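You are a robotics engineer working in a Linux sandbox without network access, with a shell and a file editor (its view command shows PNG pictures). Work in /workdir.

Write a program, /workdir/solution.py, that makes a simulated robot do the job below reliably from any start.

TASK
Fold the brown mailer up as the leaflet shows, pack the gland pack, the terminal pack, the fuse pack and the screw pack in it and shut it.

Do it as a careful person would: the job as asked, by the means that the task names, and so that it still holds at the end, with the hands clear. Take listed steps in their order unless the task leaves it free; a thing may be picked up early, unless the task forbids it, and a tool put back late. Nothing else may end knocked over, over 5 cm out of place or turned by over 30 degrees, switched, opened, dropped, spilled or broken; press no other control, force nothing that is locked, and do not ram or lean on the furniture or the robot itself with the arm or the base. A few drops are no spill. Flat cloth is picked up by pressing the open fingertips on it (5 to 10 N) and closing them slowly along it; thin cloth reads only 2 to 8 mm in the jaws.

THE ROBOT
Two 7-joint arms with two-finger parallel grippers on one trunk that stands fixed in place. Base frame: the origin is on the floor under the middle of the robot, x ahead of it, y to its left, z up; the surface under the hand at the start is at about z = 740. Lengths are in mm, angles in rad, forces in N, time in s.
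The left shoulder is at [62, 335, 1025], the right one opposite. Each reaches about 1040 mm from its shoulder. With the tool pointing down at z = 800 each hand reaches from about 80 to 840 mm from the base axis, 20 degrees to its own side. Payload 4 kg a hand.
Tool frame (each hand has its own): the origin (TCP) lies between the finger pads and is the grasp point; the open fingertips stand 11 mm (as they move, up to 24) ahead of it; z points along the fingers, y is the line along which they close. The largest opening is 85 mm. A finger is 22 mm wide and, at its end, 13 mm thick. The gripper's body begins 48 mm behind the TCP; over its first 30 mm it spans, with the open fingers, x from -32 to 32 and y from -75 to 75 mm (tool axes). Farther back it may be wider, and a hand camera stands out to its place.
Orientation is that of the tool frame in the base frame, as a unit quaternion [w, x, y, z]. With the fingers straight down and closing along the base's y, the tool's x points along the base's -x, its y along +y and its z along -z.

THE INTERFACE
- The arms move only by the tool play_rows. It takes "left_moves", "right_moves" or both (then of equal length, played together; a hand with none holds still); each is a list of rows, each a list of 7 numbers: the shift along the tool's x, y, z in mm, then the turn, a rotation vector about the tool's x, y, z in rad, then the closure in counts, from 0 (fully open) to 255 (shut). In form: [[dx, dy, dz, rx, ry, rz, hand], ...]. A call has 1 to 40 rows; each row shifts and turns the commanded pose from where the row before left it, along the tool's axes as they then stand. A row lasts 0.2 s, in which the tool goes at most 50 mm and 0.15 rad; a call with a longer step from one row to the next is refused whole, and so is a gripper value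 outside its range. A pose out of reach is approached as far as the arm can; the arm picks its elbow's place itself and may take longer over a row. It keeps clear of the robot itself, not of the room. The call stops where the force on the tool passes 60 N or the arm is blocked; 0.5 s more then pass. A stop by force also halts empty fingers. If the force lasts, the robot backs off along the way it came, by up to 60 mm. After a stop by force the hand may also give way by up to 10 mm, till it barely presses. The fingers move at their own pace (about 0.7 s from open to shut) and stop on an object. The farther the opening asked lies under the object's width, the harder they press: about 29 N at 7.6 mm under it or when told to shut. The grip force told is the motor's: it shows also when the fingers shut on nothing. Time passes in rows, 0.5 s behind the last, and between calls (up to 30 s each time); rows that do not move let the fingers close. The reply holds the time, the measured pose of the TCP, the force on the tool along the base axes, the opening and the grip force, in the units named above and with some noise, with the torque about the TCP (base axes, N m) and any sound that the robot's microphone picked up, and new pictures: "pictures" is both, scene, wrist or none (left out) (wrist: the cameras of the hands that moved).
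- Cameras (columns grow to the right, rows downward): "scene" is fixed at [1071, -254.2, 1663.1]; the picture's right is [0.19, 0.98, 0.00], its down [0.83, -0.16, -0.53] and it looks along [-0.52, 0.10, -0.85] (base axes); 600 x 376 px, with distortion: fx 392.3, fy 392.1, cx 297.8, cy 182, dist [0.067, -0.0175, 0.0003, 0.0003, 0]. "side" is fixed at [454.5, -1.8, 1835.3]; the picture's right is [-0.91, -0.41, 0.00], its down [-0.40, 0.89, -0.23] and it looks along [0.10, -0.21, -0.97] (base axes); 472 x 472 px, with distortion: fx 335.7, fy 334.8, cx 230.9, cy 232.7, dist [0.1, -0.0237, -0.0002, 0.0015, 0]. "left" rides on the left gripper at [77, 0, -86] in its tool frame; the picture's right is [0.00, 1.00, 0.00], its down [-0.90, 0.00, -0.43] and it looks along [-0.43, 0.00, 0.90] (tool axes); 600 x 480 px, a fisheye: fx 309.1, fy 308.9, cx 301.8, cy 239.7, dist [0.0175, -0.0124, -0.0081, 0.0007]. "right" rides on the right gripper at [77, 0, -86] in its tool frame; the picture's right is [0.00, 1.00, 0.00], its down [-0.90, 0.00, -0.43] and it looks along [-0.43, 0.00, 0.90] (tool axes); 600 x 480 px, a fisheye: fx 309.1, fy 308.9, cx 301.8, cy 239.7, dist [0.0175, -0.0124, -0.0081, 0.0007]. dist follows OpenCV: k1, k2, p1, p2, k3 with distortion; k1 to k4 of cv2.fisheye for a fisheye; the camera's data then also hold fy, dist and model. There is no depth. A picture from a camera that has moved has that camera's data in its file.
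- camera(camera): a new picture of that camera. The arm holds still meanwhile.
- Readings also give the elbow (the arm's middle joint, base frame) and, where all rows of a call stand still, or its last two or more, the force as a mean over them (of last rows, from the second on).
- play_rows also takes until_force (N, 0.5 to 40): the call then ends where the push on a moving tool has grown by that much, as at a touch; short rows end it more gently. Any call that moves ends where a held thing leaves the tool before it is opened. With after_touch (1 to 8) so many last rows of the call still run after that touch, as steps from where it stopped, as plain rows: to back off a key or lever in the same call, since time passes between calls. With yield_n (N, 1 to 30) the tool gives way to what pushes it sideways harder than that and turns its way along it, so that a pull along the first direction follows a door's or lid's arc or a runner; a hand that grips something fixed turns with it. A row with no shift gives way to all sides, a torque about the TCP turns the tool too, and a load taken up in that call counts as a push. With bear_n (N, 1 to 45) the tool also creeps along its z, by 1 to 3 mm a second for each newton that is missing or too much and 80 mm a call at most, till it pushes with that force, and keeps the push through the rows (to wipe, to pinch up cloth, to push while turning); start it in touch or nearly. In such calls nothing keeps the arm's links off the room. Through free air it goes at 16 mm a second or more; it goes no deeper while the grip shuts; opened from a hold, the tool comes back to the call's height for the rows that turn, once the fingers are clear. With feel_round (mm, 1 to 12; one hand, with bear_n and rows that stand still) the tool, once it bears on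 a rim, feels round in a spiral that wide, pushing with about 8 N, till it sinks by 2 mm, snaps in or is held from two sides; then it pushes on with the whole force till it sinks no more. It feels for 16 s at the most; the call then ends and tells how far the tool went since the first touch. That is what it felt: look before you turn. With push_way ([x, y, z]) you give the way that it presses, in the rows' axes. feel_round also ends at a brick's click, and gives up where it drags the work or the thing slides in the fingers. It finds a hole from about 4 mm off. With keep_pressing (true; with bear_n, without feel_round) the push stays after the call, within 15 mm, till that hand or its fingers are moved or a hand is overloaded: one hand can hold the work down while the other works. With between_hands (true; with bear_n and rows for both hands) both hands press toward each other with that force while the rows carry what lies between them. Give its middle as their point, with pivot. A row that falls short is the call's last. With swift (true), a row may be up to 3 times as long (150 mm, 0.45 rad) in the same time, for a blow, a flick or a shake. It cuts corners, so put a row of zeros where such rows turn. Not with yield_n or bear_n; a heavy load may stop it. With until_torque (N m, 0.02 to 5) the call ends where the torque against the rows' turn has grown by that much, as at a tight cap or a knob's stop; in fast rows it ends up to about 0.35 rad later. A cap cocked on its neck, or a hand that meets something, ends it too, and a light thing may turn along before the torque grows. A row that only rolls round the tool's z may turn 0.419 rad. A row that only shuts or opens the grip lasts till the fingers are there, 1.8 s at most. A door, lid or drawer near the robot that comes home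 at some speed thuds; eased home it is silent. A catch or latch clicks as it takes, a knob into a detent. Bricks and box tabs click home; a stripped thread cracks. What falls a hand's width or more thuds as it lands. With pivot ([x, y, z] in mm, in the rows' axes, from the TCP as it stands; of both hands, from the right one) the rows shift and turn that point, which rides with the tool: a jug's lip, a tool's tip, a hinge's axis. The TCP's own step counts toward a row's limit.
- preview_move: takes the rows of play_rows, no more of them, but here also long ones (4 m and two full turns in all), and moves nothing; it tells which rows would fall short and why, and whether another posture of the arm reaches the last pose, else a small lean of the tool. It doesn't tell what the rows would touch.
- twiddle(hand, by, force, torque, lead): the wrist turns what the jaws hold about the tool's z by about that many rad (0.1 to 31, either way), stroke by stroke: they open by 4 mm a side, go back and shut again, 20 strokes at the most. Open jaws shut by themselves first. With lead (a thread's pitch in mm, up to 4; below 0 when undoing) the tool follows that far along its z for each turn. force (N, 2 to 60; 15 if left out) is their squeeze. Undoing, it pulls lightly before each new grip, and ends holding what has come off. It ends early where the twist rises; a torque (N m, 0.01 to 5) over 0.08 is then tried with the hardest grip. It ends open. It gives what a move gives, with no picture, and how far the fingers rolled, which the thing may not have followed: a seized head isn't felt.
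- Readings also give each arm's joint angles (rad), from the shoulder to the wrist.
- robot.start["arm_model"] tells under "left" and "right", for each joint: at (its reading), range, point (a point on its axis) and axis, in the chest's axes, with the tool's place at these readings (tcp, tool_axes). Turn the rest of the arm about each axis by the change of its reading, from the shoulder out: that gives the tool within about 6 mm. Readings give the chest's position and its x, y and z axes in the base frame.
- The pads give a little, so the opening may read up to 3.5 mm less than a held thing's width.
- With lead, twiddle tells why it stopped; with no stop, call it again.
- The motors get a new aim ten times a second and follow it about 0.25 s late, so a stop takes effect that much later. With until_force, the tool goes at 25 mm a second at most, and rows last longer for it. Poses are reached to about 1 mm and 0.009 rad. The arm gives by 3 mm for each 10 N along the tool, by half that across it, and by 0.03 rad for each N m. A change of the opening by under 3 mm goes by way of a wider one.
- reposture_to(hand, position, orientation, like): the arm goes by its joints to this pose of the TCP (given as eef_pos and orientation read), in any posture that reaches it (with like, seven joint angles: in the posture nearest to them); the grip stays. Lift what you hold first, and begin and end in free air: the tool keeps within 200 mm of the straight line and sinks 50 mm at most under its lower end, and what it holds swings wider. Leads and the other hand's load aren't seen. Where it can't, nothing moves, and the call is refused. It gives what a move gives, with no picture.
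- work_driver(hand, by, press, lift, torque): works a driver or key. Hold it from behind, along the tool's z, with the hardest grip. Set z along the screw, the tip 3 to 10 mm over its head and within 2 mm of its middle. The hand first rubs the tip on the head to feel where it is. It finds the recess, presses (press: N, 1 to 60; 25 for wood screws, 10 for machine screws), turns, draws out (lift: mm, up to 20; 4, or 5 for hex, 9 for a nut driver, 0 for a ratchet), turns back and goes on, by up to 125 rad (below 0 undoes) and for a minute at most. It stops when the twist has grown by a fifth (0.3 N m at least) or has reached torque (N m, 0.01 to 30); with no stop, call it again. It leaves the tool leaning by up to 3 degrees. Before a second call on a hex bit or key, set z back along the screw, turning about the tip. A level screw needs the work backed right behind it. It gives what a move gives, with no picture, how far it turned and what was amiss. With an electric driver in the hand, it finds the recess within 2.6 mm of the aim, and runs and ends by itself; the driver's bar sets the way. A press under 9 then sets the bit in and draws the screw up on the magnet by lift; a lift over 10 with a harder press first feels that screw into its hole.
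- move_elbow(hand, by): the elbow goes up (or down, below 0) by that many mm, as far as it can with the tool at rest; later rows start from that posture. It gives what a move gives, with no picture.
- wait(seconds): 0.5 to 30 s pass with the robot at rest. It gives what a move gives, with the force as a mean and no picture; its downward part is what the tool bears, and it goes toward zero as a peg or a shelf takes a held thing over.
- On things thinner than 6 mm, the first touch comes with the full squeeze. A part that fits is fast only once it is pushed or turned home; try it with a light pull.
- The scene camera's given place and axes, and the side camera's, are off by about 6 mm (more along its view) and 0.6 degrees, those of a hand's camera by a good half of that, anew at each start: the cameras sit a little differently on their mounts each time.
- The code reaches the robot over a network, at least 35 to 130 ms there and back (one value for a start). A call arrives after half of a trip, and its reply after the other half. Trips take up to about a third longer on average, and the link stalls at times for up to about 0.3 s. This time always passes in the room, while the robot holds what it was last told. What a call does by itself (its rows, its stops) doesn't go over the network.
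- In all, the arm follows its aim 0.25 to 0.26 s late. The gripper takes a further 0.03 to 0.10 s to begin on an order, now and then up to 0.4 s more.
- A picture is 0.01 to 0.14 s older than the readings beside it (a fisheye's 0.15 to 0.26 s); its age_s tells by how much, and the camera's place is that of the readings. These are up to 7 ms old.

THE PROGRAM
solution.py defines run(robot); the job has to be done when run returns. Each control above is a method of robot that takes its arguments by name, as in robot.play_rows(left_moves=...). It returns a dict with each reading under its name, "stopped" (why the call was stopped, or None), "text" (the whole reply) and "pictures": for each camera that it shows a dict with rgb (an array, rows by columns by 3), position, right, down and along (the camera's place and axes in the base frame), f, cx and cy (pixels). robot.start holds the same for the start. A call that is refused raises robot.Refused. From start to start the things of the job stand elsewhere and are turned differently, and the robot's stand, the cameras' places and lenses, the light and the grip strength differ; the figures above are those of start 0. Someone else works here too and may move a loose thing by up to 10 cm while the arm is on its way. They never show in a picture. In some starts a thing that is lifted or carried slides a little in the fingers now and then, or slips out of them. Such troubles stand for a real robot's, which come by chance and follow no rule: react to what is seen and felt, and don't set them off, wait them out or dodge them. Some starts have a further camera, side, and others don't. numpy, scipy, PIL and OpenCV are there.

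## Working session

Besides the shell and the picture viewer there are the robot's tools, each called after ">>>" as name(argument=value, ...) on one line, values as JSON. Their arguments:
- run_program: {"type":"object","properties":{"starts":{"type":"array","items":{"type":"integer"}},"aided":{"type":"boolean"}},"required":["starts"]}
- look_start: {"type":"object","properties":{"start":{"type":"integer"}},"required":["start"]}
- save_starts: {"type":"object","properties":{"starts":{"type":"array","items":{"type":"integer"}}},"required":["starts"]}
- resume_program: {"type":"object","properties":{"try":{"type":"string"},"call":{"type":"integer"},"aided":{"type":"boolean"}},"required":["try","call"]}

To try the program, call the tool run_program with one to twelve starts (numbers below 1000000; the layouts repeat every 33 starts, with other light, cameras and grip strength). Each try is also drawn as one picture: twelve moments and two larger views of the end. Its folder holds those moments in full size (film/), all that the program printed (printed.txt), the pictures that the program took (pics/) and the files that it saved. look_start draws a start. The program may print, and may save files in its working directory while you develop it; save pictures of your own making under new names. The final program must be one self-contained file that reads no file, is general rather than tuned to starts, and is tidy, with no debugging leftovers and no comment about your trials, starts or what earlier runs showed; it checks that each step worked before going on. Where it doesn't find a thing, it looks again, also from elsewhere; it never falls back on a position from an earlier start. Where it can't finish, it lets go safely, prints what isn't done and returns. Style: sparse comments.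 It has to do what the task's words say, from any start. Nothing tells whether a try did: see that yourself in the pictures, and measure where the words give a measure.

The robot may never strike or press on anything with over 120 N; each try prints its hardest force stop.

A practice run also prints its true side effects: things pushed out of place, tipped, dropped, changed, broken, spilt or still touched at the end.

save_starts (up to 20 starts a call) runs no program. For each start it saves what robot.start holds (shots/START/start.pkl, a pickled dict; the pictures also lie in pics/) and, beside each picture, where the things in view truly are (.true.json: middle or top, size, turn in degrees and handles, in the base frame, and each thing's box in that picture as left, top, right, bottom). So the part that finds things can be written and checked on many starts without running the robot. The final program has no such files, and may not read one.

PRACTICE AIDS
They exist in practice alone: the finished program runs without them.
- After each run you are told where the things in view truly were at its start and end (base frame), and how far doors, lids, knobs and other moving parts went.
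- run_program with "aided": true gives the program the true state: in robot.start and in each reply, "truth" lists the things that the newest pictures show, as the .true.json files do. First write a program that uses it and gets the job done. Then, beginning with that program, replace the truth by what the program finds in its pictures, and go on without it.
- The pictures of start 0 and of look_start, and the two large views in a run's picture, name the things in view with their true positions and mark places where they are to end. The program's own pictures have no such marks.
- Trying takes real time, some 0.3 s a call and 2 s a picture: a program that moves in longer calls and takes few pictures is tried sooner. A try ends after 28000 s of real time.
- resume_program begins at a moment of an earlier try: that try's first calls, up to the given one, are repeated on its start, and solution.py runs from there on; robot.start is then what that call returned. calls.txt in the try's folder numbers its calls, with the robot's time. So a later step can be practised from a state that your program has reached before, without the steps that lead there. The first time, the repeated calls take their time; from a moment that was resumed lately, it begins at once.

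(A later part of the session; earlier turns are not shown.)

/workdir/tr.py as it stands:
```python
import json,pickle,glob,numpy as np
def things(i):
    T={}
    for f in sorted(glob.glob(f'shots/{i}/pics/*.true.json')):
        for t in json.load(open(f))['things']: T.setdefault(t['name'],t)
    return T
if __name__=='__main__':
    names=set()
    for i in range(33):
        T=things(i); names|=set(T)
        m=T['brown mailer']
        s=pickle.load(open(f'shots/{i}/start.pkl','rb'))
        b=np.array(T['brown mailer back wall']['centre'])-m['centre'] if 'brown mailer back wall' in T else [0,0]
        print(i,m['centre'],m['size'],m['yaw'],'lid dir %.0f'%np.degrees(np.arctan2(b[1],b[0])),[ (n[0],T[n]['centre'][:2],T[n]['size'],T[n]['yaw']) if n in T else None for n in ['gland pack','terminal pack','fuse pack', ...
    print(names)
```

View /workdir/runs/098_start1010/film.png

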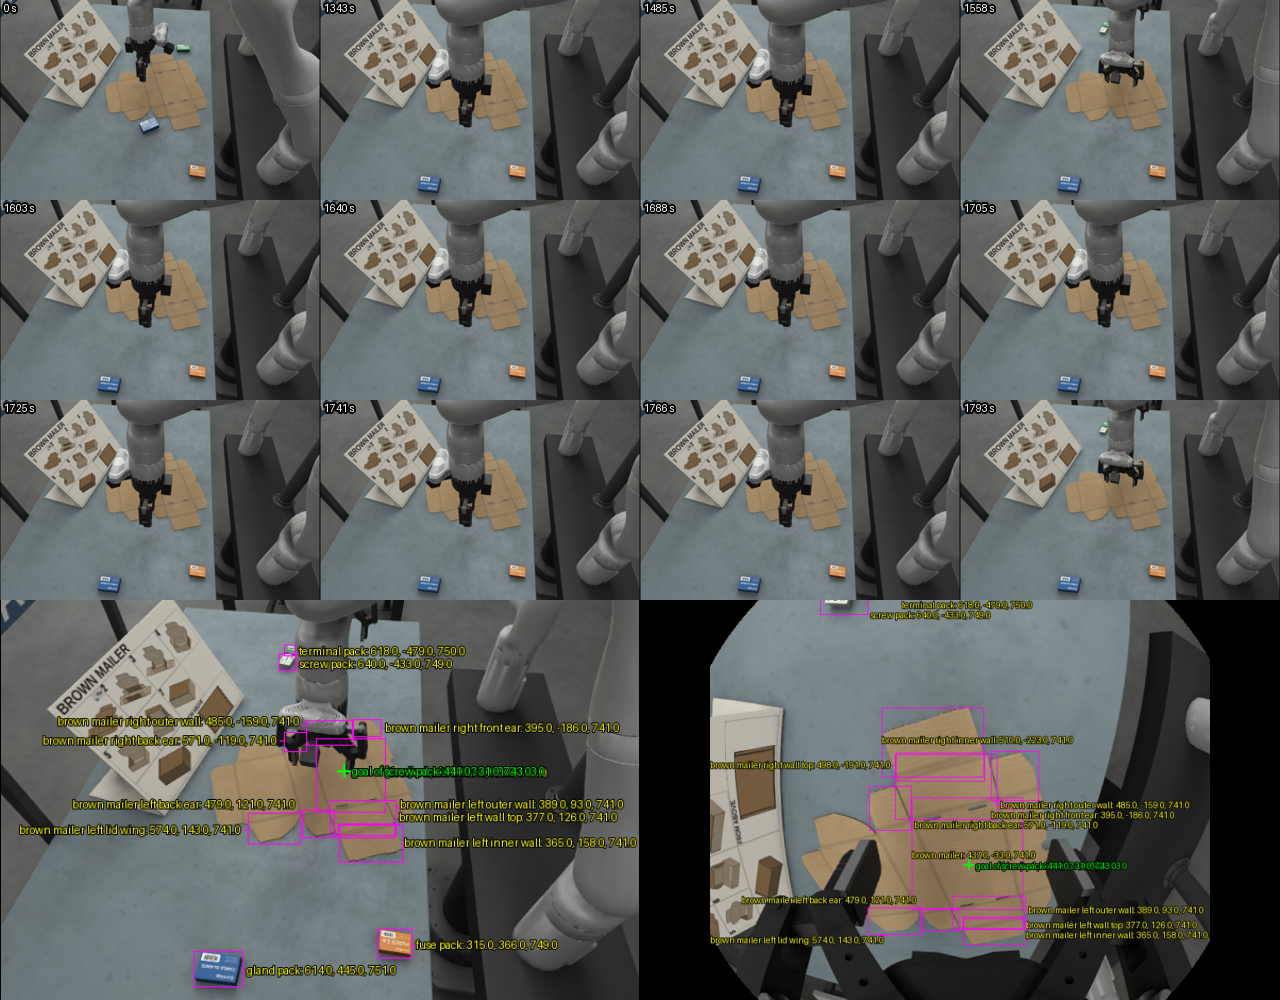

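```bash
cd /workdir; ls runs/098_start1010; wc -l runs/098_start1010/calls.txt; head -c 5000 runs/098_start1010/calls.txt; cat dev.py | head -80
```

```text
calls.txt
film
film.png
pics
printed.txt
solution.py
2095 runs/098_start1010/calls.txt
1 6.5 s play_rows
2 7.4 s move_elbow
3 8.3 s move_elbow
4 9.6 s play_rows
5 12.6 s play_rows
6 12.7 s camera
7 12.9 s camera
8 15.6 s play_rows
9 18.6 s play_rows
10 18.7 s camera
11 18.9 s camera
12 19.0 s camera
13 19.1 s camera
14 25.3 s play_rows
15 28.6 s play_rows
16 28.7 s camera
17 30.2 s play_rows
18 31.0 s play_rows
19 32.5 s play_rows
20 33.9 s play_rows
21 35.3 s play_rows
22 37.8 s play_rows
23 38.6 s play_rows
24 40.2 s play_rows
25 40.3 s camera
26 42.2 s play_rows
27 42.3 s camera
28 45.8 s play_rows
29 48.9 s play_rows
30 49.9 s play_rows
31 52.8 s play_rows
32 53.6 s play_rows
33 55.1 s play_rows
34 56.5 s play_rows
35 57.3 s play_rows
36 59.8 s play_rows
37 61.0 s play_rows
38 63.4 s play_rows
39 64.6 s play_rows
40 66.2 s play_rows
41 68.1 s play_rows
42 68.9 s play_rows
43 71.5 s play_rows
44 71.7 s camera
45 73.6 s play_rows
46 75.2 s play_rows
47 75.3 s camera
48 75.4 s camera
49 75.6 s camera
50 75.7 s camera
51 78.5 s play_rows
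52 78.6 s camera
53 82.4 s play_rows
54 85.3 s play_rows
55 86.4 s play_rows
56 89.9 s play_rows
57 90.0 s camera
58 92.1 s play_rows
59 92.2 s camera
60 95.3 s play_rows
61 98.7 s play_rows
62 100.1 s play_rows
63 102.7 s play_rows
64 105.0 s play_rows
65 106.0 s play_rows
66 109.2 s play_rows
67 109.3 s camera
68 110.9 s play_rows
69 111.0 s camera
70 114.5 s play_rows
71 117.5 s play_rows
72 118.5 s play_rows
73 121.9 s play_rows
74 122.0 s camera
75 124.1 s play_rows
76 124.2 s camera
77 125.9 s play_rows
78 129.2 s play_rows
79 131.2 s play_rows
80 134.0 s play_rows
81 134.8 s play_rows
82 137.6 s play_rows
83 138.7 s play_rows
84 141.5 s play_rows
85 141.7 s camera
86 145.2 s play_rows
87 148.3 s play_rows
88 149.3 s play_rows
89 152.2 s play_rows
90 153.0 s play_rows
91 154.5 s play_rows
92 156.3 s play_rows
93 157.8 s play_rows
94 160.0 s play_rows
95 161.8 s play_rows
96 164.0 s play_rows
97 164.1 s camera
98 165.9 s play_rows
99 166.9 s play_rows
100 168.4 s play_rows
101 169.8 s play_rows
102 170.6 s play_rows
103 172.8 s play_rows
104 174.2 s play_rows
105 175.9 s play_rows
106 177.1 s play_rows
107 179.5 s play_rows
108 181.1 s play_rows
109 182.7 s play_rows
110 182.8 s camera
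111 183.0 s camera
112 183.1 s camera
113 183.3 s camera
114 185.4 s play_rows
115 187.0 s play_rows
116 187.2 s camera
117 187.3 s camera
118 187.4 s camera
119 187.6 s camera
120 189.7 s play_rows
121 191.3 s play_rows
122 191.5 s camera
123 191.6 s camera
124 191.8 s camera
125 191.9 s camera
126 194.2 s play_rows
127 195.9 s play_rows
128 196.0 s camera
129 196.1 s camera
130 196.3 s camera
131 196.4 s camera
132 198.7 s play_rows
133 200.3 s play_rows
134 200.4 s camera
135 200.6 s camera
136 200.7 s camera
137 200.9 s camera
138 202.9 s play_rows
139 204.5 s play_rows
140 204.6 s camera
141 204.8 s camera
142 204.9 s camera
143 205.1 s camera
144 207.2 s play_rows
145 208.8 s play_rows
146 208.9 s camera
147 209.1 s camera
148 209.2 s camera
149 209.4 s camera
150 211.7 s play_rows
151 213.1 s play_rows
152 214.3 s play_rows
153 215.9 s play_rows
154 216.0 s camera
155 216.2 s camera
156 216.3 s camera
157 216.4 s camera
158 218.6 s play_rows
159 220.2 s play_rows
160 220.3 s camera
161 220.5 s camera
162 220.6 s camera
163 220.8 s camera
164 222.9 s play_rows
165 224.5 s play_rows
166 224.6 s camera
167 224.8 s camera
168 224.9 s camera
169 225.1 s camera
170 227.2 s play_rows
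171 228.9 s play_rows
172 229.0 s camera
173 229.1 s camera
174 229.3 s camera
175 229.4 s camera
176 231.4 s play_rows
177 233.0 s play_rows
178 233.1 s camera
179 233.2 s camera
180 233.4 s camera
181 233.5 s camera
182 235.7 s play_rows
183 237.3 s play_rows
184 237.4 s camera
185 237.6 s camera
186 237.7 s camera
187 237.9 s camera
188 240.0 s play_rows
189 241.6 s play_rows
190 241.8 s camera
191 241.9 s camera
192 242.1 s camera
193 242.2 s camera
194 244.6 s play_rows
195 245.8 s play_rows
196 247.0 s play_rows
197 248.6 s play_rows
198 248.7 s camera
199 248.9 s camera
200 249.0 s camera
201 249.2 s camera
202 251.1 s play_rows
203 252.7 s play_rows
204 252.8 s camera
205 252.9 s camera
206 253.1 s camera
207 253.2 s camera
208 255.4 s play_rows
209 257.0 s play_rows
210 257.1 s camera
211 257.2 s camera
212 257.4 s camera
213 257.5 s camera
214 259.7 s play_rows
215 261.3 s play_rows
216 261.4 s camera
217 261.6 s camera
218 261.9 s camera
219 262.1 s camera
220 264.2 s play_rows
221 265.9 s play_rows
222 266.0 s camera
223 266.1 s camera
224 266.2 s camera
225 266.4 s camera
226 268.4 s play_rows
227 270.1 s play_rows
228 270.2 s camera
229 270.3 s camera
230 270.5 s camera
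231 270.6 s camera
232 272.8 s play_rows
233 274.4 s play_rows
234 274.6 s camera
235 274.8 s camera
236 274.9 s camera
237 275.1 s camera
238 277.4 s play_rows
239 279.2 s play_rows
240 282.2 s play_rows
241 282.3 s camera
242 282.5 s camera
243 285.1 s play_rows
244 288.2 s play_rows
245 288.3 s camera
246 288.4 s camera
247 288.6 s camera
248 288.7 s camera
249 294.6 s play_rows
250 297.5 s play_rows
251 299.1 import glob,pickle,numpy as np,types
exec(''.join(open(f).read() for f in sorted(glob.glob('/workdir/src/[a-x]*.py'))))
from tr import things
from PIL import Image
np.set_printoptions(suppress=True,precision=2,linewidth=200)
def start(i):
    return types.SimpleNamespace(start=pickle.load(open(f'/workdir/shots/{i}/start.pkl','rb')))
def overlay(view,place,folds,found=None,k=2):
    im=cv2.resize(view.shot['rgb'],None,fx=k,fy=k,interpolation=cv2.INTER_CUBIC)
    for n,(R,p) in frames(place,folds).items():
        for a in view.project(RIMS[n][0]@R.T+p): cv2.circle(im,tuple(np.int32((a+.5)*k-.5)),1,(0,0,255),-1)
    if found:
        F=frames(place,folds)
        for n,pts,nor,off in found:
            at=view.project(pts@F[n][0].T+F[n][1]); e=at+nor*(off-(at*nor).sum(1))[:,None]
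            for a in e: cv2.circle(im,tuple(np.int32((a+.5)*k-.5)),1,(255,0,0),-1)
    return im
import json,os
def shot(path):
    d={k:(np.array(v) if isinstance(v,list) else v) for k,v in json.load(open(path+'.json')).items()}; d['rgb']=np.array(Image.open(path+'.png').convert('RGB')); return d
def replay(run):
    d='/workdir/runs/%s/pics/'%run
    names=sorted(os.path.basename(f)[:-4] for f in glob.glob(d+'*.png'))
    pics={n[4:]:shot(d+n) for n in names if n.startswith('000')}
    eyes=Eyes(types.SimpleNamespace(start={'pictures':{k:pics[k] for k in ('scene','side','left','right') if k in pics}}))
    return eyes,{n:(lambda n=n:View(n[4:],shot(d+n),eyes)) for n in names if not n.startswith('000')}
```

```bash
cd /workdir; cat src/e_job.py
```

```text
HOME = np.array([504.0, 0, 90])
NOOK = np.array([171.3, 75.6, 0])
OUTLINE = spread((0, 0, 0), {}, {name: rim[0][::3] for name, rim in RIMS.items()})[:, :2]
HOLDS = {name: points for name in PANELS if len(points := within(PANELS[name][3], 9, 17))}


def outline(place):
    return OUTLINE @ rz(place[2])[:2, :2].T + place[:2]


def diagonal(turn):
    """The nook that, with the one opposite, lies most across the robot's front when the sheet is turned so far from home."""
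    return NOOK * (1, 1 if wrap(turn, 180) < 0 else -1, 1)


def pointing(s, leaflet, across, gap):
    """A shut hand that points at the leaflet's face, low down, from a gap before it; stretched out where that is far."""
    point = np.r_[leaflet[:2], TABLE] + rz(leaflet[2]) @ (32, s * across, 46)
    far = np.clip((np.linalg.norm(point - SHOULDER[HAND[s]]) - 920) / 100, 0, 1)
    heading = leaflet[2] - s * (20 - 15 * far * (s * leaflet[2] < 0))
    R = tool(heading, 56 + 18 * far, heading + 180)
    return point - (TIP + gap) * R[:, 2], R, SHUT


class Job:
    def __init__(self, robot):
        self.arms, self.eyes = Arms(robot), Eyes(robot)
        self.folder = Folder(self.arms)
        self.place, self.folds = self.eyes.find_blank(self.eyes.first), {}
        self.packs, self.packed, self.fumbled, self.leaflet_moved = {}, [], set(), False

    @property
    def place(self):
        return np.r_[self.folder.centre[:2], self.folder.yaw]

    @place.setter
    def place(self, place):
        self.folder.centre, self.folder.yaw = np.r_[place[:2], TABLE], place[2]

    def attempt(self, step, *args):
        """Whether a step went through; if not, the hands let go."""
        try:
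            step(*args)
            return True
        except Trouble as trouble:
            self.folder.show("AGAIN " + str(trouble))
            self.let_go()
            return False

    def let_go(self):
        arms = self.arms
        with suppress(Trouble):
            arms.move({h: [arms.pose(h) + (counts(min(85, arms.opening(h) + 8)),)] for h in HANDS}, hold=3)
        for h in HANDS:
            p, R = arms.pose(h)
            if p[2] < 940:
                with suppress(Trouble):
                    p = p - 70 * R[:, 2]
                    arms.go(h, (p, R), (np.r_[min(p[0], 600), p[1], 1000], R), step=30)
            arms.unflip(h)

    def rest(self, *sides):
        self.arms.move({HAND[s]: [(np.array([450.0, s * 340, 960]), tool(0), OPEN)] for s in sides})
        for s in sides:
            self.arms.unflip(HAND[s])

    def unwind(self):
        """Rolls the wrists from their stops to the middle of their range."""
        arms, paths = self.arms, {}
        for s, h in HAND.items():
            p, R = np.array([480.0, s * 260, 1010]), arms.pose(h)[1]
            paths[h] = [(p, R), (p, R @ rz(-90 * s * np.sign(arms.last[h + "_joint angles"][6]))), (p, tool(0))]
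        arms.move(paths, turn=0.149)
        for h in HANDS:
            arms.unflip(h)
        arms.raise_elbows()

    def overview(self, rolls):
        arms, (x, y, _), views = self.arms, self.place, []
        spot = {s: np.array([np.clip(x, 470, 560), np.clip(y, -80, 80) + s * 190, 980]) for s in SIDES}
        for az in rolls:
            arms.move({HAND[s]: [(spot[s], tool(0), OPEN)] for s in SIDES}, turn=0.149)
            arms.move({HAND[s]: [(spot[s], tool(s * az))] for s in SIDES}, turn=0.149, hold=2)
            views += self.eyes.look(*HANDS)
        return views

    def survey(self, rolls=(-85, 85)):
        """Looks the table over; with the hands rolled both ways, that also shows how the cameras sit."""
        eyes = self.eyes
        views = self.overview(rolls) + eyes.look(*eyes.fixed)
        self.place = eyes.find_blank(views)
        self.room = Room(views, self.place)
        self.leaflet = eyes.find_leaflet(views, self.room.stand)
        self.place = eyes.fit(views, self.place, {}, {}, calibrate=len(rolls) > 1 and not self.caught())[0]; self.report("survey")
        self.room = Room(views, self.place); log("ROOM", self.room.edge, self.room.ends, self.room.stand, self.room.overlap(outline(self.place)).max().round())
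        self.spot_packs(views)

    def under_leaflet(self, names=PANELS):
        """These panels' rims along the leaflet: how far they lie past its foot, and where."""
        rim = spread(self.place, {}, {name: RIMS[name][0] for name in names}, names)[:, :2]
        rim = (rim - self.leaflet[:2]) @ rz(self.leaflet[2])[:2, :2]
        return np.vstack([rim[abs(rim[:, 1]) < 215], (-999, 0)]).T

    def caught(self, depth=-2):
        log("DEPTH %.0f" % self.under_leaflet()[0].max(), I(self.leaflet), I(self.place), 't%.0f' % self.arms.last['time_s'])
        return self.under_leaflet()[0].max() > depth

    def spot_packs(self, views):
        allowed = self.room.open(15)
        for pack in PACKS:
            near, score = self.eyes.spot_pack(views, pack, allowed)
            if score > 0.6 and pack not in self.packed:
                self.packs[pack] = near
                allowed = allowed & (cdist(SPOTS, [near])[:, 0] > 40)
        log("SPOT", *self.packs.values())

    def others(self, pack):
        return np.array([at for name, at in self.packs.items() if name != pack] + [(0, 0)])

    def side_of(self, pack):
        """Each hand takes the two packs that lie nearer to it, as long as it reaches them."""
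        ys = {name: self.packs.get(name, (0, 0))[1] for name in PACKS}
        left = ys[pack] > 0 if abs(ys[pack]) > 150 else pack in sorted(ys, key=ys.get)[2:]
        return 1 if left else -1

    def look_round(self):
        self.rest(*SIDES)
        self.arms.move({HAND[s]: [(np.array([480.0, s * 330, 1060]), tool(0))] for s in SIDES}, hold=2)
        self.spot_packs(self.eyes.look(*HANDS, *self.eyes.fixed))

    def hover(self, hand, spot):
        self.arms.go(hand, reaching(hand, (*spot, TABLE + 120), 0, OPEN_TIP) + (OPEN,), hold=2)
        return self.eyes.look(hand)[0]

    def lay_flat(self, hand, pack, view, place):
        """Lays a pack that has come to stand on its side or end down again, label up. Tells whether it stood."""
        length, width, thickness = PACKS[pack]
        height = feel_height(self.arms, hand, *place, thickness + 7); log("HEIGHT %.1f" % height)
        if height < thickness + 11:
            return False
        size = (length, thickness, width) if height < (length + width) / 2 else (width, thickness, length)
        x, y, yaw = self.eyes.fit_pack(view, pack, place[:2], size)[0]
        face = np.array([[(0.5, a, z) for a in np.linspace(-0.4, 0.4, 20)] for z in np.linspace(0.15, 0.85, 12)]) * (thickness, size[0], size[2])

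        def printed(facing):
            view = self.hover(hand, (x - 60, y) + 110 * rz(facing)[:2, 0]); log("FACE", I((x, y, facing)), view.sample(view.light, face @ rz(facing).T + (x, y, TABLE)).std(1).mean())
            return view.sample(view.light, face @ rz(facing).T + (x, y, TABLE)).std(1).mean()

        tip_over(self.arms, hand, x, y, max((yaw - 90, yaw + 90), key=printed), size)
        return True

    def sight(self, hand, pack):
        """Hovers over a pack till it is seen to lie flat and right below."""
        for _ in range(7):
            if pack in self.packs:
                aim = self.packs[pack]
                view = self.hover(hand, aim)
                allowed = self.room.open(0) & (cdist(SPOTS, [aim])[:, 0] < 150) & (cdist(SPOTS, self.others(pack)).min(1) > 36)
                near, score = self.eyes.spot_pack([view], pack, allowed)
                place, misfit = self.eyes.fit_pack(view, pack, near, PACKS[pack]); self.report_pack(pack, place, score, misfit)
                if score > 0.15 and misfit < (0.45 if pack in self.fumbled else 0.35):
                    self.packs[pack] = place[:2]
                    if np.linalg.norm(place[:2] - aim) < 30 and not (pack in self.fumbled and self.lay_flat(hand, pack, view, place)):
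                        self.fumbled.add(pack)
                        return place
                    continue
            self.look_round()
        self.fumbled.add(pack)
        raise Trouble(f"the {pack} wasn't found")

    def legs(self):
        """The way to slide the flat sheet home: for each leg, the nooks to hold it by and the places it passes."""
        (x, y, yaw), room, legs = self.place, self.room, []
        off = wrap(yaw - HOME[2])
        for goal in (0,) if abs(off) < 98 else (90 * np.sign(off), 0):
            nook, path = diagonal((off + goal) / 2), []
            for yaw in HOME[2] + np.linspace(off, goal, int(abs(goal - off) / 7) + 2):
                nearest = room.edge + max(100, 24 + abs((rz(yaw) @ nook)[0]))
                farthest = room.stand - 25 - outline(np.r_[0, 0, yaw])[:, 0].max()
                path.append(np.r_[min(max(HOME[0], nearest), farthest), HOME[1], yaw])
            start = np.r_[x, y, path[0][2]]
            legs.append((nook, [start, np.r_[min(x, path[0][0]), start[1:]], *path]))
            (x, y, _), off = path[-1], goal
        return legs

    def in_the_way(self, points, margin=0):
        """Which of the points the sheet would sweep over, or the hands as they fold it."""
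        places = [place for _, path in self.legs() for a, b in zip(path, path[1:]) for place in np.linspace(a, b, 4)]
        swept = cKDTree(np.vstack([outline(place) for place in places])).query(points, distance_upper_bound=90)[0] < 55 + margin
        x, y = abs(points - HOME[:2]).T - margin
        return swept | (points[:, 0] < HOME[0] + 180 + margin) & (y < 340) | (x < 85) & (y < 460)

    def park(self, pack):
        side = self.side_of(pack)
        hand = HAND[side]
        self.rest(-side)
        (x, y, yaw), others = self.sight(hand, pack), self.others(pack)

        def elbow_room(grip):
            reach = rz(grip.azimuth(yaw))[:2, 1] * (grip.width / 2 + 20)
            return min(65, cdist([(x, y) + reach, (x, y) - reach], others).min())

        spots = SPOTS[self.room.open(60) & (cdist(SPOTS, others).min(1) > 115) & (cdist(SPOTS, [SHOULDER[hand][:2]])[:, 0] < 675)]
        spots = spots[~self.in_the_way(spots, 22)]
        if not len(spots):
            raise Trouble(f"there is no room to set the {pack} aside")
        spot = spots[cdist(spots, [(600, side * 450), (x, y)]).dot((1, 0.4)).argmin()]
        grip = max((Grip(hand, pack, across) for across in (True, False)), key=elbow_room)
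        grip.pick(self.arms, x, y, yaw, 35)
        grip.put(self.arms, *spot)
        self.packs[pack] = spot
        self.fumbled.remove(pack)

    def misplaced(self, pack):
        if pack not in self.packs:
            return True
        at = self.packs[pack][None]
        return self.in_the_way(at)[0] or cdist(at, self.others(pack)).min() < 92

    def slide(self, nook, path):
        """Slides the sheet along a path, with a fingertip in each of two opposite nooks of its outline."""
        arms, facing = self.arms, wrap((path[0][2] + path[-1][2]) / 2, 180)

        def poses(place, height, gap=0, squeeze=0):
            Q, found = rz(place[2]), {}
            for corner in (nook, -nook):
                hand = HAND[1 if (Q @ corner)[1] > 0 else -1]
                point = np.r_[place[:2], TABLE + height] + Q @ (corner + gap * np.sign(corner))
                p, R = reaching(hand, point, wrap(place[2] - facing, 180) + facing, TIP)
                found[hand] = p + arms.give(hand, -squeeze * Q @ corner / np.linalg.norm(corner), R), R, SHUT
            return found

        def through(*stops, **options):
            arms.move({h: [poses(*stop)[h] for stop in stops] for h in HANDS}, **options)

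        through((path[0], 80, 12))
        arms.raise_elbows()
        through((path[0], 30, 12), hold=2)
        self.glance(*HANDS)
        shift = np.r_[self.place[:2] - path[0][:2], wrap(self.place[2] - path[0][2])]
        if np.any(abs(shift) > (35, 35, 12)):
            return through((path[0], 120, 12))
        path[0] = path[0] + shift
        through((path[0], 8, 12), (path[0], -3.5, 12), step=9); self.folder.show("down")
        through((path[0], -3.5, 0, 4), step=5, hold=1); self.folder.show("squeeze")
        if max(arms.pose(h)[0][2] + TIP * arms.pose(h)[1][2, 2] - poses(path[0], 0)[h][0][2] - TIP * arms.aim[h][1][2, 2] for h in HANDS) < 1.6:
            through(*[(place, -3.5, 0, 4) for place in path], step=22, hold=2); self.folder.show("carried")
            self.place = path[0] = path[-1]
        through((path[0], -1), (path[0], -1, 4), (path[0], 120, 6), step=20)

    def glance(self, *cameras):
        views = self.eyes.look(*self.eyes.fixed, *cameras)
        self.place = self.eyes.fit(views, self.eyes.find_blank(views), {}, {})[0]; self.report("glance")

    def dragged(self, place, before):
        """Where something is that has moved along with the sheet."""
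        turn = wrap(self.place[2] - before[2])
        return np.r_[self.place[:2] + rz(turn)[:2, :2] @ (place[:2] - before[:2]), place[2:] + turn]

    def purchase(self, lever):
        """The holding hand's side, where it pins the sheet, and where the other pushes the leaflet:
        at the caught flap, or beside it so that another part of the sheet serves as a fulcrum."""
        def wrist(side, points, azimuth, length):
            return np.linalg.norm(points + length * np.transpose(cs(azimuth)) - SHOULDER[HAND[side]][:2], axis=1)

        flap = max(PANELS, key=lambda name: self.under_leaflet([name])[0].max())
        depth, across = self.under_leaflet([flap])
        middle = np.average(across, weights=np.maximum(depth - min(0, depth.max() - 6), 0))
        depth, across = self.under_leaflet([name for name in PANELS if name != flap])
        swing = np.arctan2(-depth, abs(across - middle)) + 9 * (abs(across - middle) < 55)
        across = np.clip(middle + lever * (swing.min() < 0.45) * (middle - across[swing.argmin()]), -196, 196); log("FLAP", flap, "middle %.0f swing %.2f" % (middle, swing.min()))
        push, holds, options = self.leaflet[:2] + across * rz(self.leaflet[2])[:2, 1], spread(self.place, {}, HOLDS, HOLDS)[:, :2], []
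        length, heading = np.linalg.norm(push - holds, axis=1), np.degrees(np.arctan2(*(push - holds).T[::-1]))
        for side in SIDES:
            slant = wrap(heading - self.leaflet[2])
            cost = abs(slant) + 0.05 * abs(length - 330) + 0.2 * np.maximum(wrist(-side, push, heading + 180 + side * 30, 257) - 620, 0) - 0.02 * side * holds[:, 1]
            fit = (length > 245) & (abs(slant) < 25) & (wrist(side, holds, heading + side * 45, 85) < 705)
            options += [(score, side, hold) for score, hold in zip(cost[fit], holds[fit])]
        if not options:
            raise Lost("the sheet is caught in the leaflet, out of reach")
        best = min(options, key=lambda option: option[0]); log("PURCHASE across %.0f cost %.0f" % (across, best[0]), best[1], I(best[2]), I(push))
        return *best[1:], push

    def draw_out(self, limit, lever):
        """Pins the sheet down and pushes lightly on the leaflet's foot; under a steady push the flap creeps out."""
        arms, (side, hold, push) = self.arms, self.purchase(lever)
        holder, pusher, heading = HAND[side], HAND[-side], np.degrees(np.arctan2(*(push - hold)[::-1]))
        way, aside = rz(heading)[:, 0], -side * rz(heading)[:, 1]

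        def holding(height, force=(0, 0, 0)):
            R = tool(heading + side * 50, 16, heading + side * 45)
            return np.r_[hold, TABLE + height] - R @ (11, 0, TIP) + arms.give(holder, np.array(force), R), R, SHUT

        def pushing(by, height=38, out=0):
            R = tool(heading + side * 25, 56, heading + 180 + side * 30)
            return np.r_[push, TABLE + height] + by * way + out * aside - R[:, 2] * TIP, R, SHUT

        arms.move({holder: [holding(110)], pusher: [(np.array([540.0, push[1] - side * 250, 980]), tool(0), OPEN)]}, hold=1)
        before = self.place
        self.glance(*HANDS)
        hold, push, self.leaflet = (self.dragged(point, before) for point in (hold, push, self.leaflet))
        arms.go(holder, holding(15))
        arms.go(holder, holding(4, (0, 0, -10)), step=10)
        arms.bear(holder, 33, (0, 0, -1), 5, keep_pressing=True); self.folder.show("held")
        arms.go(pusher, pushing(-60, 110, out=60), pushing(-15))
        stroke, gone = min(140, limit - self.leaflet[0] + 25), []
        for force in (12, 12, 12, 17, 21, 24, *[26] * 70):
            arms.bear(pusher, force, way + (0, 0, 0.1), 4 if force < 26 else 3); self.report_push(pusher, holder, way, pushing(0)[0], holding(3)[0])
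            gone.append(way @ (arms.pose(pusher)[0] - pushing(0)[0]))
            felt = -way @ arms.force(pusher)
            loose = felt < 8 or felt - way @ arms.force(holder) > 22
            if gone[-1] > stroke or len(gone) > 6 and loose or len(gone) > 20 and gone[-1] - gone[-13] < 5:
                break
            if felt > 22:
                arms.wait(5)
        self.let_go()

    def work_loose(self):
        """Parts the sheet from the leaflet, drawing both forward whenever they come too near the back of the table."""
        edge, until, self.leaflet_moved = self.room.edge, self.arms.last["time_s"] + 650, True
        spare = [at[0] - edge - 90 + cdist([at], outline(self.place)).min() for at in self.packs.values()]
        start = self.place[:2] - (max(0, min(50, self.leaflet[0] - edge - 510, *spare)), 0)
        for lever in (0, 0, 1, 0, 1, 0, 0, 1):
            if (before := self.place)[0] > start[0] + 35:
                self.attempt(self.slide, diagonal(wrap(before[2] - HOME[2])), [before, np.r_[start, before[2]]])
                self.leaflet = self.dragged(self.leaflet, before)
            if self.leaflet[0] < edge + 595:
                self.attempt(self.draw_out, edge + 610, lever)
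            self.survey([85])
            if not self.caught():
                self.survey()
            if not self.caught():
                return
            if self.arms.last["time_s"] > until:
                break
        raise Trouble("the sheet is stuck fast under the leaflet")

    def free_sheet(self):
        first = self.eyes.first
        self.leaflet = self.leaflet_home = self.eyes.find_leaflet(first, Room(first, self.place).stand)
        plainly = self.caught(15)
        self.unwind()
        self.survey()
        if plainly or self.caught():
            self.work_loose()

    def bring_home(self):
        for _ in range(14):
            off = np.r_[self.place[:2] - HOME[:2], wrap(self.place[2] - HOME[2])]
            if self.caught(10):
                self.work_loose()
            elif any(map(self.misplaced, PACKS)):
                for pack in filter(self.misplaced, PACKS):
                    any(self.attempt(self.park, pack) for _ in range(3))
            elif np.any(abs(off - (2, 0, 0)) > (5, 12, 2.5)):
                self.attempt(self.slide, *self.legs()[0])
            else:
                return
            self.survey()
        raise Trouble("the sheet couldn't be brought before the robot")

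    def look(self, hinges=(), sides=SIDES):
        """Finds the mailer anew, and the folds of those hinges that may be far from where they should be."""
        f, eyes = self.folder, self.eyes
        doubt = {name: 3 for name in ("front", "back", "lid") if name in self.folds} | dict.fromkeys(hinges, 8)
        for post in ((215, -60, 230), (270, -90, 290)):
            self.arms.move({HAND[s]: [f.pose(s, post, az=OUT, lean=20) + (OPEN,)] for s in sides}, hold=2)
            views = eyes.look(*[HAND[s] for s in sides], *eyes.fixed)
            self.place, self.folds, agreeing = eyes.fit(views, *eyes.match(views, self.place, self.folds, hinges), doubt, reaches=(8, 5, 4, 3)); self.report("look")
            if agreeing > 260:
                return views
        raise Lost("the mailer doesn't lie as it should")

    def fold(self, what, act, goals, slack, sides=SIDES):
        """Does a step till the hinges are seen to stand at their goals."""
        for _ in range(3):
            self.seen, self.folds = self.folds, self.folds | goals
            try:
                act()
                self.look(slack, sides)
            except Trouble as trouble:
                self.folder.show("AGAIN " + str(trouble))
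                self.let_go()
                self.look(slack)
                continue
            if all(abs(self.folds[name] - goals[name]) < slack[name] for name in slack):
                return
            self.folder.show("AGAIN " + what)
        raise Trouble(f"the {what} didn't fold")

    def raise_front(self):
        self.look()
        self.fold("front wall", lambda: self.folder.front_wall(160), {"front": 87, ("front ear", 1): -12, ("front ear", -1): -12}, {"front": 9})

    def raise_back(self):
        self.fold("back wall", lambda: self.folder.back_wall(162), {"back": 92, "lid": 5}, {"back": 11})

    def fold_ears(self, s):
        def act():
            f.hold_front(-s)
            if self.seen["back"] + self.seen["lid"] > 96:
                f.lean_back(s)
            f.ears(s, 160)
            f.free_front(-s)

        f, ears = self.folder, [("front ear", s), ("back ear", s)]
        self.fold("ears", act, dict.fromkeys(ears, 90) | {"back": 82}, dict.fromkeys(ears, 30) | {"back": 30})

    def roll_side(self, s):
        def act():
            clicks = self.arms.clicks
            f.hold_front(-s)
            if max(self.seen.get(wall, 0) for wall in walls) > 20:
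                f.flatten_side(s)
            f.prop_back(s)
            f.side_wall(s)
            f.lock_side(s)
            f.seat_side(s, clicks)
            f.free_front(-s)

        f, walls = self.folder, [("outer", s), ("top", s), ("inner", s)]
        self.fold("side wall", act, dict.fromkeys(walls, 90) | {"back": 86}, dict(zip(walls, (10, 35, 35))))

    def slots(self):
        order = sorted(PACKS, key=lambda pack: -self.packs[pack][1])
        pairs = {s: sorted(order[::s][:2], key=lambda pack: -s * PACKS[pack][0]) for s in SIDES}
        return [(pairs[s][i], s, min(76 - PACKS[pairs[s][i]][0] / 2, 45), row * (3.5 + PACKS[pairs[s][i]][1] / 2)) for i, row in enumerate((1, -1)) for s in SIDES]

    def make_room(self, pack, side):
        """Keeps the mailer in the middle, unless the hand needs that room to pick up a pack."""
        y = side * np.clip(side * self.packs[pack][1] - 250, -160, 0)
        if abs(y - self.place[1]) > 25:
            self.rest(side)
            self.folder.drag(-side, y)
            self.look()

    def stow(self, pack, side, u, v):
        hand = HAND[side]
        self.make_room(pack, side)
        self.rest(-side)
        grip = Grip(hand, pack, off=max(v - 14, 0))
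        grip.pick(self.arms, *self.sight(hand, pack), 80)
        grip.stow(self.folder, side, u, v)

    def holds(self, pack):
        """Whether the pack shows in the mailer; if not, it is looked for."""
        views, (length, width, height) = self.look()[:2], PACKS[pack]
        floor = plane(np.arange(-84, 85, 4), np.arange(-52, 53, 4), height + 3) @ rz(self.place[2]).T + (*self.place[:2], 0)
        log("HOLDS", pack, I([view.sample(view.coloured(pack), floor).sum() * 16 / length / width for view in views]))
        if max(view.sample(view.coloured(pack), floor).sum() for view in views) * 16 > 0.5 * length * width:
            return True
        self.look_round()
        return np.all(abs((self.packs[pack] - self.place[:2]) @ rz(self.place[2])[:2, :2]) < (90, 55))

    def fill(self):
        self.look_round()
        for pack, *slot in self.slots():
            for _ in range(5):
                self.attempt(self.stow, pack, *slot)
                if self.holds(pack):
                    self.packed.append(pack)
                    del self.packs[pack]
                    break
            else:
                raise Trouble(f"the {pack} didn't get in")

    def fold_wings(self):
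        def act():
            f.both(lambda s: [f.pose(s, (190, 0, 230), az=OUT, lean=12)])
            self.arms.raise_elbows()
            f.wings()
            f.lower_lid(1)

        f, wings = self.folder, [("wing", s) for s in SIDES]
        self.fold("wings", act, dict.fromkeys(wings, 88) | {"back": 91, "lid": 65}, dict.fromkeys(wings, 25) | {"lid": 20}, [1])

    def shut(self):
        def act():
            f.tuck(1)
            f.tuck_in(1)
            f.press_lid(1)

        f = self.folder
        self.fold("lid", act, {"back": 86, "lid": 93, "tuck": 86}, {"lid": 6, "tuck": 20})
        self.rest(*SIDES)

    def square_leaflet(self):
        """Turns the leaflet toward the robot, by a light push on its nearer end."""
        s, (*foot, yaw) = np.sign(self.leaflet[2]), self.leaflet
        pushed = np.r_[foot + rz(yaw)[:2, 0] * min(55, 2.5 * abs(yaw)), yaw]
        self.rest(*SIDES)
        self.arms.go(HAND[s], pointing(s, self.leaflet, 165, 90), hold=2)
        self.arms.go(HAND[s], pointing(s, self.leaflet, 165, 20), pointing(s, pushed, 165, 0), step=8, until_force=6)
        self.arms.go(HAND[s], pointing(s, self.leaflet, 165, 90))

    def carry_leaflet(self, goal):
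        """Slides the leaflet along between two fingers, one at each of its sides."""
        def through(*stops, **options):
            self.arms.move({HAND[s]: [pointing(s, place, 223 + gap, back - 22) for place, gap, back in stops] for s in SIDES}, **options); self.folder.show("leaflet")

        self.rest(*SIDES)
        through((self.leaflet, 25, 110), hold=2)
        through((self.leaflet, 25, 0), step=12, until_force=6)
        through((self.leaflet, -8, 0), step=6, hold=1)
        through(*[(place, -8, 0) for place in np.linspace(self.leaflet, goal, 5)], step=10, hold=1, until_force=12)
        through((goal, 25, 0), (goal, 25, 110), step=15)

    def return_leaflet(self):
        if not self.leaflet_moved:
            return
        for _ in range(6):
            self.leaflet = self.eyes.find_leaflet(self.overview([85]), self.room.stand); log("LEAFLET", I(self.leaflet), I(self.leaflet_home), 't%.0f' % self.arms.last['time_s'])
            off = self.leaflet_home - self.leaflet
            if np.hypot(*off[:2]) < 20 and abs(off[2]) < 8:
                return self.rest(*SIDES)
            ends = {HAND[s]: pointing(s, self.leaflet, 235, -22) for s in SIDES}; log("REACH", *["%.0f" % np.linalg.norm(p - 310 * R[:, 2] - SHOULDER[h]) for h, (p, R, _) in ends.items()])
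            if all(np.linalg.norm(p - 310 * R[:, 2] - SHOULDER[h]) < 738 for h, (p, R, _) in ends.items()):
                self.attempt(self.carry_leaflet, self.leaflet_home)
            elif abs(self.leaflet[2]) > 6:
                self.attempt(self.square_leaflet)
        raise Trouble("the leaflet isn't where it stood")

    def steps(self):
        return [("free the sheet", self.free_sheet),
                ("lay the sheet before the robot", self.bring_home),
                ("raise the front wall", self.raise_front),
                ("raise the back wall", self.raise_back),
                ("fold the left ears in", lambda: self.fold_ears(1)),
                ("fold the right ears in", lambda: self.fold_ears(-1)),
                ("lock the right side wall", lambda: self.roll_side(-1)),
                ("lock the left side wall", lambda: self.roll_side(1)),
                ("put the packs in", self.fill),
                ("fold the wings", self.fold_wings),
                ("shut the lid", self.shut),
                ("leave the leaflet where it stood", self.return_leaflet)]


def run(robot):
    job = Job(robot)
    steps = job.steps()
    for i, (_, step) in enumerate(steps):
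        try:
            step()
        except (Trouble, Lost, robot.Refused) as trouble:
            print(f"Stopped: {trouble}. Not done: {', '.join(name for name, _ in steps[i:])}.")
            with suppress(robot.Refused):
                job.let_go()
            return
    print("The mailer is folded, packed and shut.")
```

```bash
cd /workdir; ls runs/098_start1010/pics | head -60; ls runs/098_start1010/pics | wc -l; cat src/z_dev.py | head -70; sed -n 420,520p solution.py
```

```text
000_left.json
000_left.png
000_right.json
000_right.png
000_scene.json
000_scene.png
000_side.json
000_side.png
008_left.json
008_left.png
009_right.json
009_right.png
013_left.json
013_left.png
014_right.json
014_right.png
015_scene.json
015_scene.png
016_side.json
016_side.png
020_right.json
020_right.png
031_right.json
031_right.png
033_right.json
033_right.png
055_right.json
055_right.png
058_left.json
058_left.png
059_right.json
059_right.png
060_scene.json
060_scene.png
061_side.json
061_side.png
063_right.json
063_right.png
070_right.json
070_right.png
072_right.json
072_right.png
083_right.json
083_right.png
085_right.json
085_right.png
091_right.json
091_right.png
094_right.json
094_right.png
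1000_scene.json
1000_scene.png
1001_side.json
1001_side.png
1004_left.json
1004_left.png
1005_right.json
1005_right.png
1006_scene.json
1006_scene.png
2574


import time, pickle, base64
np.set_printoptions(suppress=True, precision=1, linewidth=220)
SHORT = {'front wall': 'F', 'back wall': 'B', 'lid': 'L', 'tuck flap': 'T'}
def short(n):
    n = n[13:]
    return SHORT.get(n) or n[0] + ''.join(w[0].upper() for w in n.split()[1:])
def angles(r): return {short(t['name']): t['now'] for t in r.get('truth', []) if 'now' in t}
def truth(r, name='brown mailer'):
    for t in r.get('truth', []):
        if t['name'] == name: return t
I=lambda a: '('+' '.join('%.1f'%x for x in a)+')'
def log(*a): print(*a, file=open('log.txt', 'a'))
def show(f, tag):
    r = f.arms.last; m = truth(r)
    ex = [l[:90] for l in r['text'].split('\n') if not l.startswith(('left', 'right', 'chest', 'time_s', 'stopped', 'stops so', 'pictures'))]
    tag.startswith('AGAIN') and print(tag[:110], 't%.0f' % r['time_s']); log(tag, 't%.0f' % r['time_s'], ' '.join('%s=%.0f' % kv for kv in sorted(angles(r).items()) if abs(kv[1]) > 0.9), '|',
          m and '%d,%d,%d y%d t%d' % (*m['centre'], m['yaw'], m['tilt']), *[x for s in SIDES for x in ('|', I(f.where(s)), I(f.felt(s)))], *ex)
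def both_(*a): log(*a); print(*a)
Folder.show = show
SEEN = {}
def look(self, *cameras):
    out = []
    for camera in cameras:
        r = self.robot.camera(camera=camera); out.append(View(camera, r['pictures'][camera], self))
        SEEN.update({t['name']: t for t in r.get('truth', [])})
    return out
Eyes.look = look
def nick(n): return {'front':'F','back':'B','lid':'L','tuck':'T'}.get(n) or ('l' if n[1]>0 else 'r')+{'front ear':'FE','back ear':'BE','wing':'W','outer':'OW','top':'WT','inner':'IW'}[n[0]]
def report(j, tag):
    m = SEEN.get('brown mailer'); d = j.eyes.debug
    log('SEE', tag, 't%.0f' % j.arms.last['time_s'], I(j.place), m and 'err '+I([*(j.place[:2]-m['centre'][:2]), wrap(j.place[2]-m['yaw'])]), 'n%d res%.2f u%s' % (len(d[1]), np.median(abs(d[1])), I(d[2][:3])),
        ' '.join('%s=%.0f' % (nick(k), v) for k, v in j.folds.items() if v != round(v)), '| true', ' '.join('%s=%.0f' % kv for kv in sorted(angles({'truth': SEEN.values()}).items()) if abs(kv[1]) > 0.9))
    SEEN.clear()
def report_pack(j, pack, place, score, misfit):
    m = SEEN.get(pack)
    log('PACK', pack[0], 't%.0f' % j.arms.last['time_s'], I(place), m and 'err '+I([*(place[:2]-m['centre'][:2]), wrap(place[2]-m['yaw'], 180)]), 'score %.2f misfit %.2f' % (score, misfit))
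    SEEN.clear()
def report_push(j, pusher, holder, way, p0, h0):
    a = j.arms; m = truth(a.last)
    log('push t%.0f at %.1f hold %.1f' % (a.last['time_s'], way @ (a.pose(pusher)[0] - p0), way @ (a.pose(holder)[0] - h0)), 'F%.0f,%.0f H%.0f,%.0f' % (-way @ a.force(pusher), a.force(pusher)[2], way @ a.force(holder), a.force(holder)[2]), m and '%d,%d y%d' % (*m['centre'][:2], m['yaw']))
Job.report, Job.report_pack, Job.report_push = report, report_pack, report_push
def mark(j, name):
    a, e = j.arms, j.eyes
    st = dict(job={k: v for k, v in vars(j).items() if k not in ('arms', 'eyes', 'folder', 'room')}, room=vars(j.room) if hasattr(j, 'room') else {}, aim=a.aim, grip=a.grip, place=j.place, mounts=e.mounts, table=e.table, fixed=e.fixed, model=a.model)
    print('@', name, a.last['time_s'], base64.b64encode(pickle.dumps(st)).decode(), file=open('marks.txt', 'a'))
class Spy:
    def __init__(s, robot): s.r = robot; s.start = robot.start; s.Refused = robot.Refused
    def __getattr__(s, name):
        def call(**k):
            r = getattr(s.r, name)(**k)
            if name != 'camera':
                print(name, '%.1f' % r['time_s'], *[x for h in HANDS for x in ('|', np.int32(r[h + '_eef_pos']), ' '.join('%.2f' % q for q in r[h + '_joint angles']), 'o%.1f' % r[h + '_opening'])], r['stopped'] or '',
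                      *[l[:200] for l in r['text'].split('\n') if not l.startswith(('left', 'right', 'chest', 'time_s', 'stopped', 'stops so', 'pictures'))], file=open('joints.txt', 'a'))
            return r
        return call
def run(robot):
    robot = Spy(robot)
    names = [n for n, _ in STAGES]; first = 0
    if RESUME:
        first = names.index(RESUME[0]); st = pickle.loads(base64.b64decode(RESUME[1]))
        j = Job.__new__(Job); j.arms = a = Arms(robot); j.seen = {}; j.eyes = e = Eyes.__new__(Eyes); j.folder = Folder(a); e.robot = robot
        j.room = Room.__new__(Room); vars(j.room).update(st.get('room', {})); vars(j).update(st['job']); a.aim, a.grip, a.model, j.place, e.mounts, e.table, e.fixed = (st[k] for k in ('aim', 'grip', 'model', 'place', 'mounts', 'table', 'fixed'))
        for h in HANDS:
            if np.linalg.norm(a.aim[h][0] - a.pose(h)[0]) > 40: a.aim[h], a.grip[h] = a.pose(h), counts(min(85, a.opening(h)))
    else: j = Job(robot)
    try:
        for n, fn in STAGES[first:]:
            mark(j, n); log('--', n)
        def misfit(place):
            drawn = outline(place)
            rim = cv2.dilate(drawn, np.ones((9, 9))) - drawn
            return ((drawn * (1 - seen)).sum() + (rim * seen).sum()) / (drawn.sum() + 1)

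        sizes = np.outer((6, 6, 3, 3, 1.5, 1.5, 0.7, 0.7, 0.3), (1, 1, 2))
        place = min((descend(misfit, np.r_[near, yaw], sizes) for yaw in range(0, 180, 30)), key=misfit)
        return place, misfit(place)

    def match(self, views, place, folds, hinges):
        """Finds the mailer's place and some of its folds roughly, by the area that it takes up."""
        expected = np.r_[place, [folds.get(name, 0) for name in hinges]]

        def cost(x):
            panels = [RIMS[name][0][::2] @ R.T + p for name, (R, p) in frames(x[:3], {**folds, **dict(zip(hinges, x[3:]))}).items()]
            return 4 * abs(x - expected).sum() - sum(view.cover(panels) for view in views)

        x = min((np.r_[place, expected[3:] * share] for share in (1, 0.55, 0)), key=cost)
        x = descend(cost, x, np.outer((90, 45, 45, 20, 20, 10, 10, 5, 5, 2.5), [0.5, 0.5, 0.2] + [1] * len(hinges)))
        return x[:3], {**folds, **dict(zip(hinges, x[3:]))}

    def fit(self, views, place, folds, doubt, calibrate=False, reaches=(16, 10, 6, 4, 3)):
        """Fits the mailer to its edges in the views. doubt: for some hinges, how far off their folds may be.
        Gives the place, the folds and the number of edge points that agree."""
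        cameras = sorted({view.camera for view in views}) if calibrate else []
        start = np.r_[place, [folds.get(name, 0) for name in doubt], np.zeros(6 * len(cameras))]
        loose = np.r_[30, 30, 10, list(doubt.values()), [k * (1 if camera in HANDS else 2) for camera in cameras for k in (3, 3, 3, 0.3, 0.3, 0.3)]]

        def unpack(x):
            return x[:3], {**folds, **dict(zip(doubt, x[3:]))}, {**self.mounts, **dict(zip(cameras, x[3 + len(doubt):].reshape(-1, 6)))}

        def misses(x):
            place, folds, mounts = unpack(x)
            at = frames(place, folds)
            return np.concatenate([(view.project(np.vstack([points @ at[name][0].T + at[name][1] for name, points, *_ in edges]), mounts[view.camera])
                                    * np.vstack([edge[2] for edge in edges])).sum(1) - np.concatenate([edge[3] for edge in edges])
                                   for view, edges in zip(views, found)])

        x = start
        for reach in reaches:
            found = [view.edges(*unpack(x)[:2], reach if view.camera in HANDS else max(3, reach // 2)) for view in views]
            miss = misses(x)
            slope = np.array([(misses(x + step) - miss) / 0.01 for step in 0.01 * np.eye(len(x))]).T
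            step = np.zeros(len(x))
            for _ in range(6):
                weight = 0.25 / (1 + ((miss + slope @ step) / (reach / 4)) ** 2) ** 2
                normal = slope.T @ (weight[:, None] * slope) + np.diag(loose ** -2.0)
                step = -np.linalg.solve(normal, slope.T @ (weight * miss) + (x - start) / loose ** 2)
            x = x + step
            self.mounts = unpack(x)[2]
        return *unpack(x)[:2], np.count_nonzero(abs(misses(x)) < 1.5)


HAND = {1: "left", -1: "right"}
FRONT, BACK, OUT, IN = -90, 90, 0, 180
TIP, OPEN_TIP = 24.0, 11.0
SWING = 40
SHELF = 160


def counts(width):
    return round(255 * (1 - width / 85))


def tip(width):
    return TIP - (TIP - OPEN_TIP) * (width / 85) ** 2.3


class Folder:
    """Works on the mailer in its own frame: u along its length, v toward the lid, z up from the table.
    Side +1 is the left hand's; places and azimuths are written for it and mirrored for side -1."""

    def __init__(self, arms):
        self.arms = arms
        self.centre, self.yaw = np.array([510.0, 0, TABLE]), 90.0

    def pose(self, side, point, az=FRONT, lean=0, toward=OUT, of=(0, 0, TIP), push=None):
        """The pose that has the tool's point `of` at `point` while it pushes with a force."""
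        Q, mirror = rz(self.yaw), np.array([side, 1.0, 1])
        if side < 0:
            az, toward = 180 - az, 180 - toward
        R = Q @ tool(az, lean, toward)
        p = self.centre + Q @ (mirror * point) - R @ (np.array([1.0, side, 1]) * of)
        if push is not None:
            p = p + self.arms.give(HAND[side], Q @ (mirror * push), R)
        return p, R

    def felt(self, side):
        return np.array([side, 1.0, 1]) * (rz(self.yaw).T @ self.arms.force(HAND[side]))

    def where(self, side, of=(0, 0, TIP)):
        p, R = self.arms.pose(HAND[side])
        return np.array([side, 1.0, 1]) * (rz(self.yaw).T @ (p + R @ (np.array([1.0, side, 1]) * of) - self.centre))

    def go(self, side, *path, **options):
        self.arms.move({HAND[side]: list(path)}, **options)

    def pinch(self, poses):
        self.arms.move({HAND[s]: [pose + (SHUT,)] for s, pose in poses.items()}, hold=4)
        if not all(1.4 < self.arms.opening(HAND[s]) < 5.5 for s in poses):
            raise Trouble("the fingers missed the card")
```

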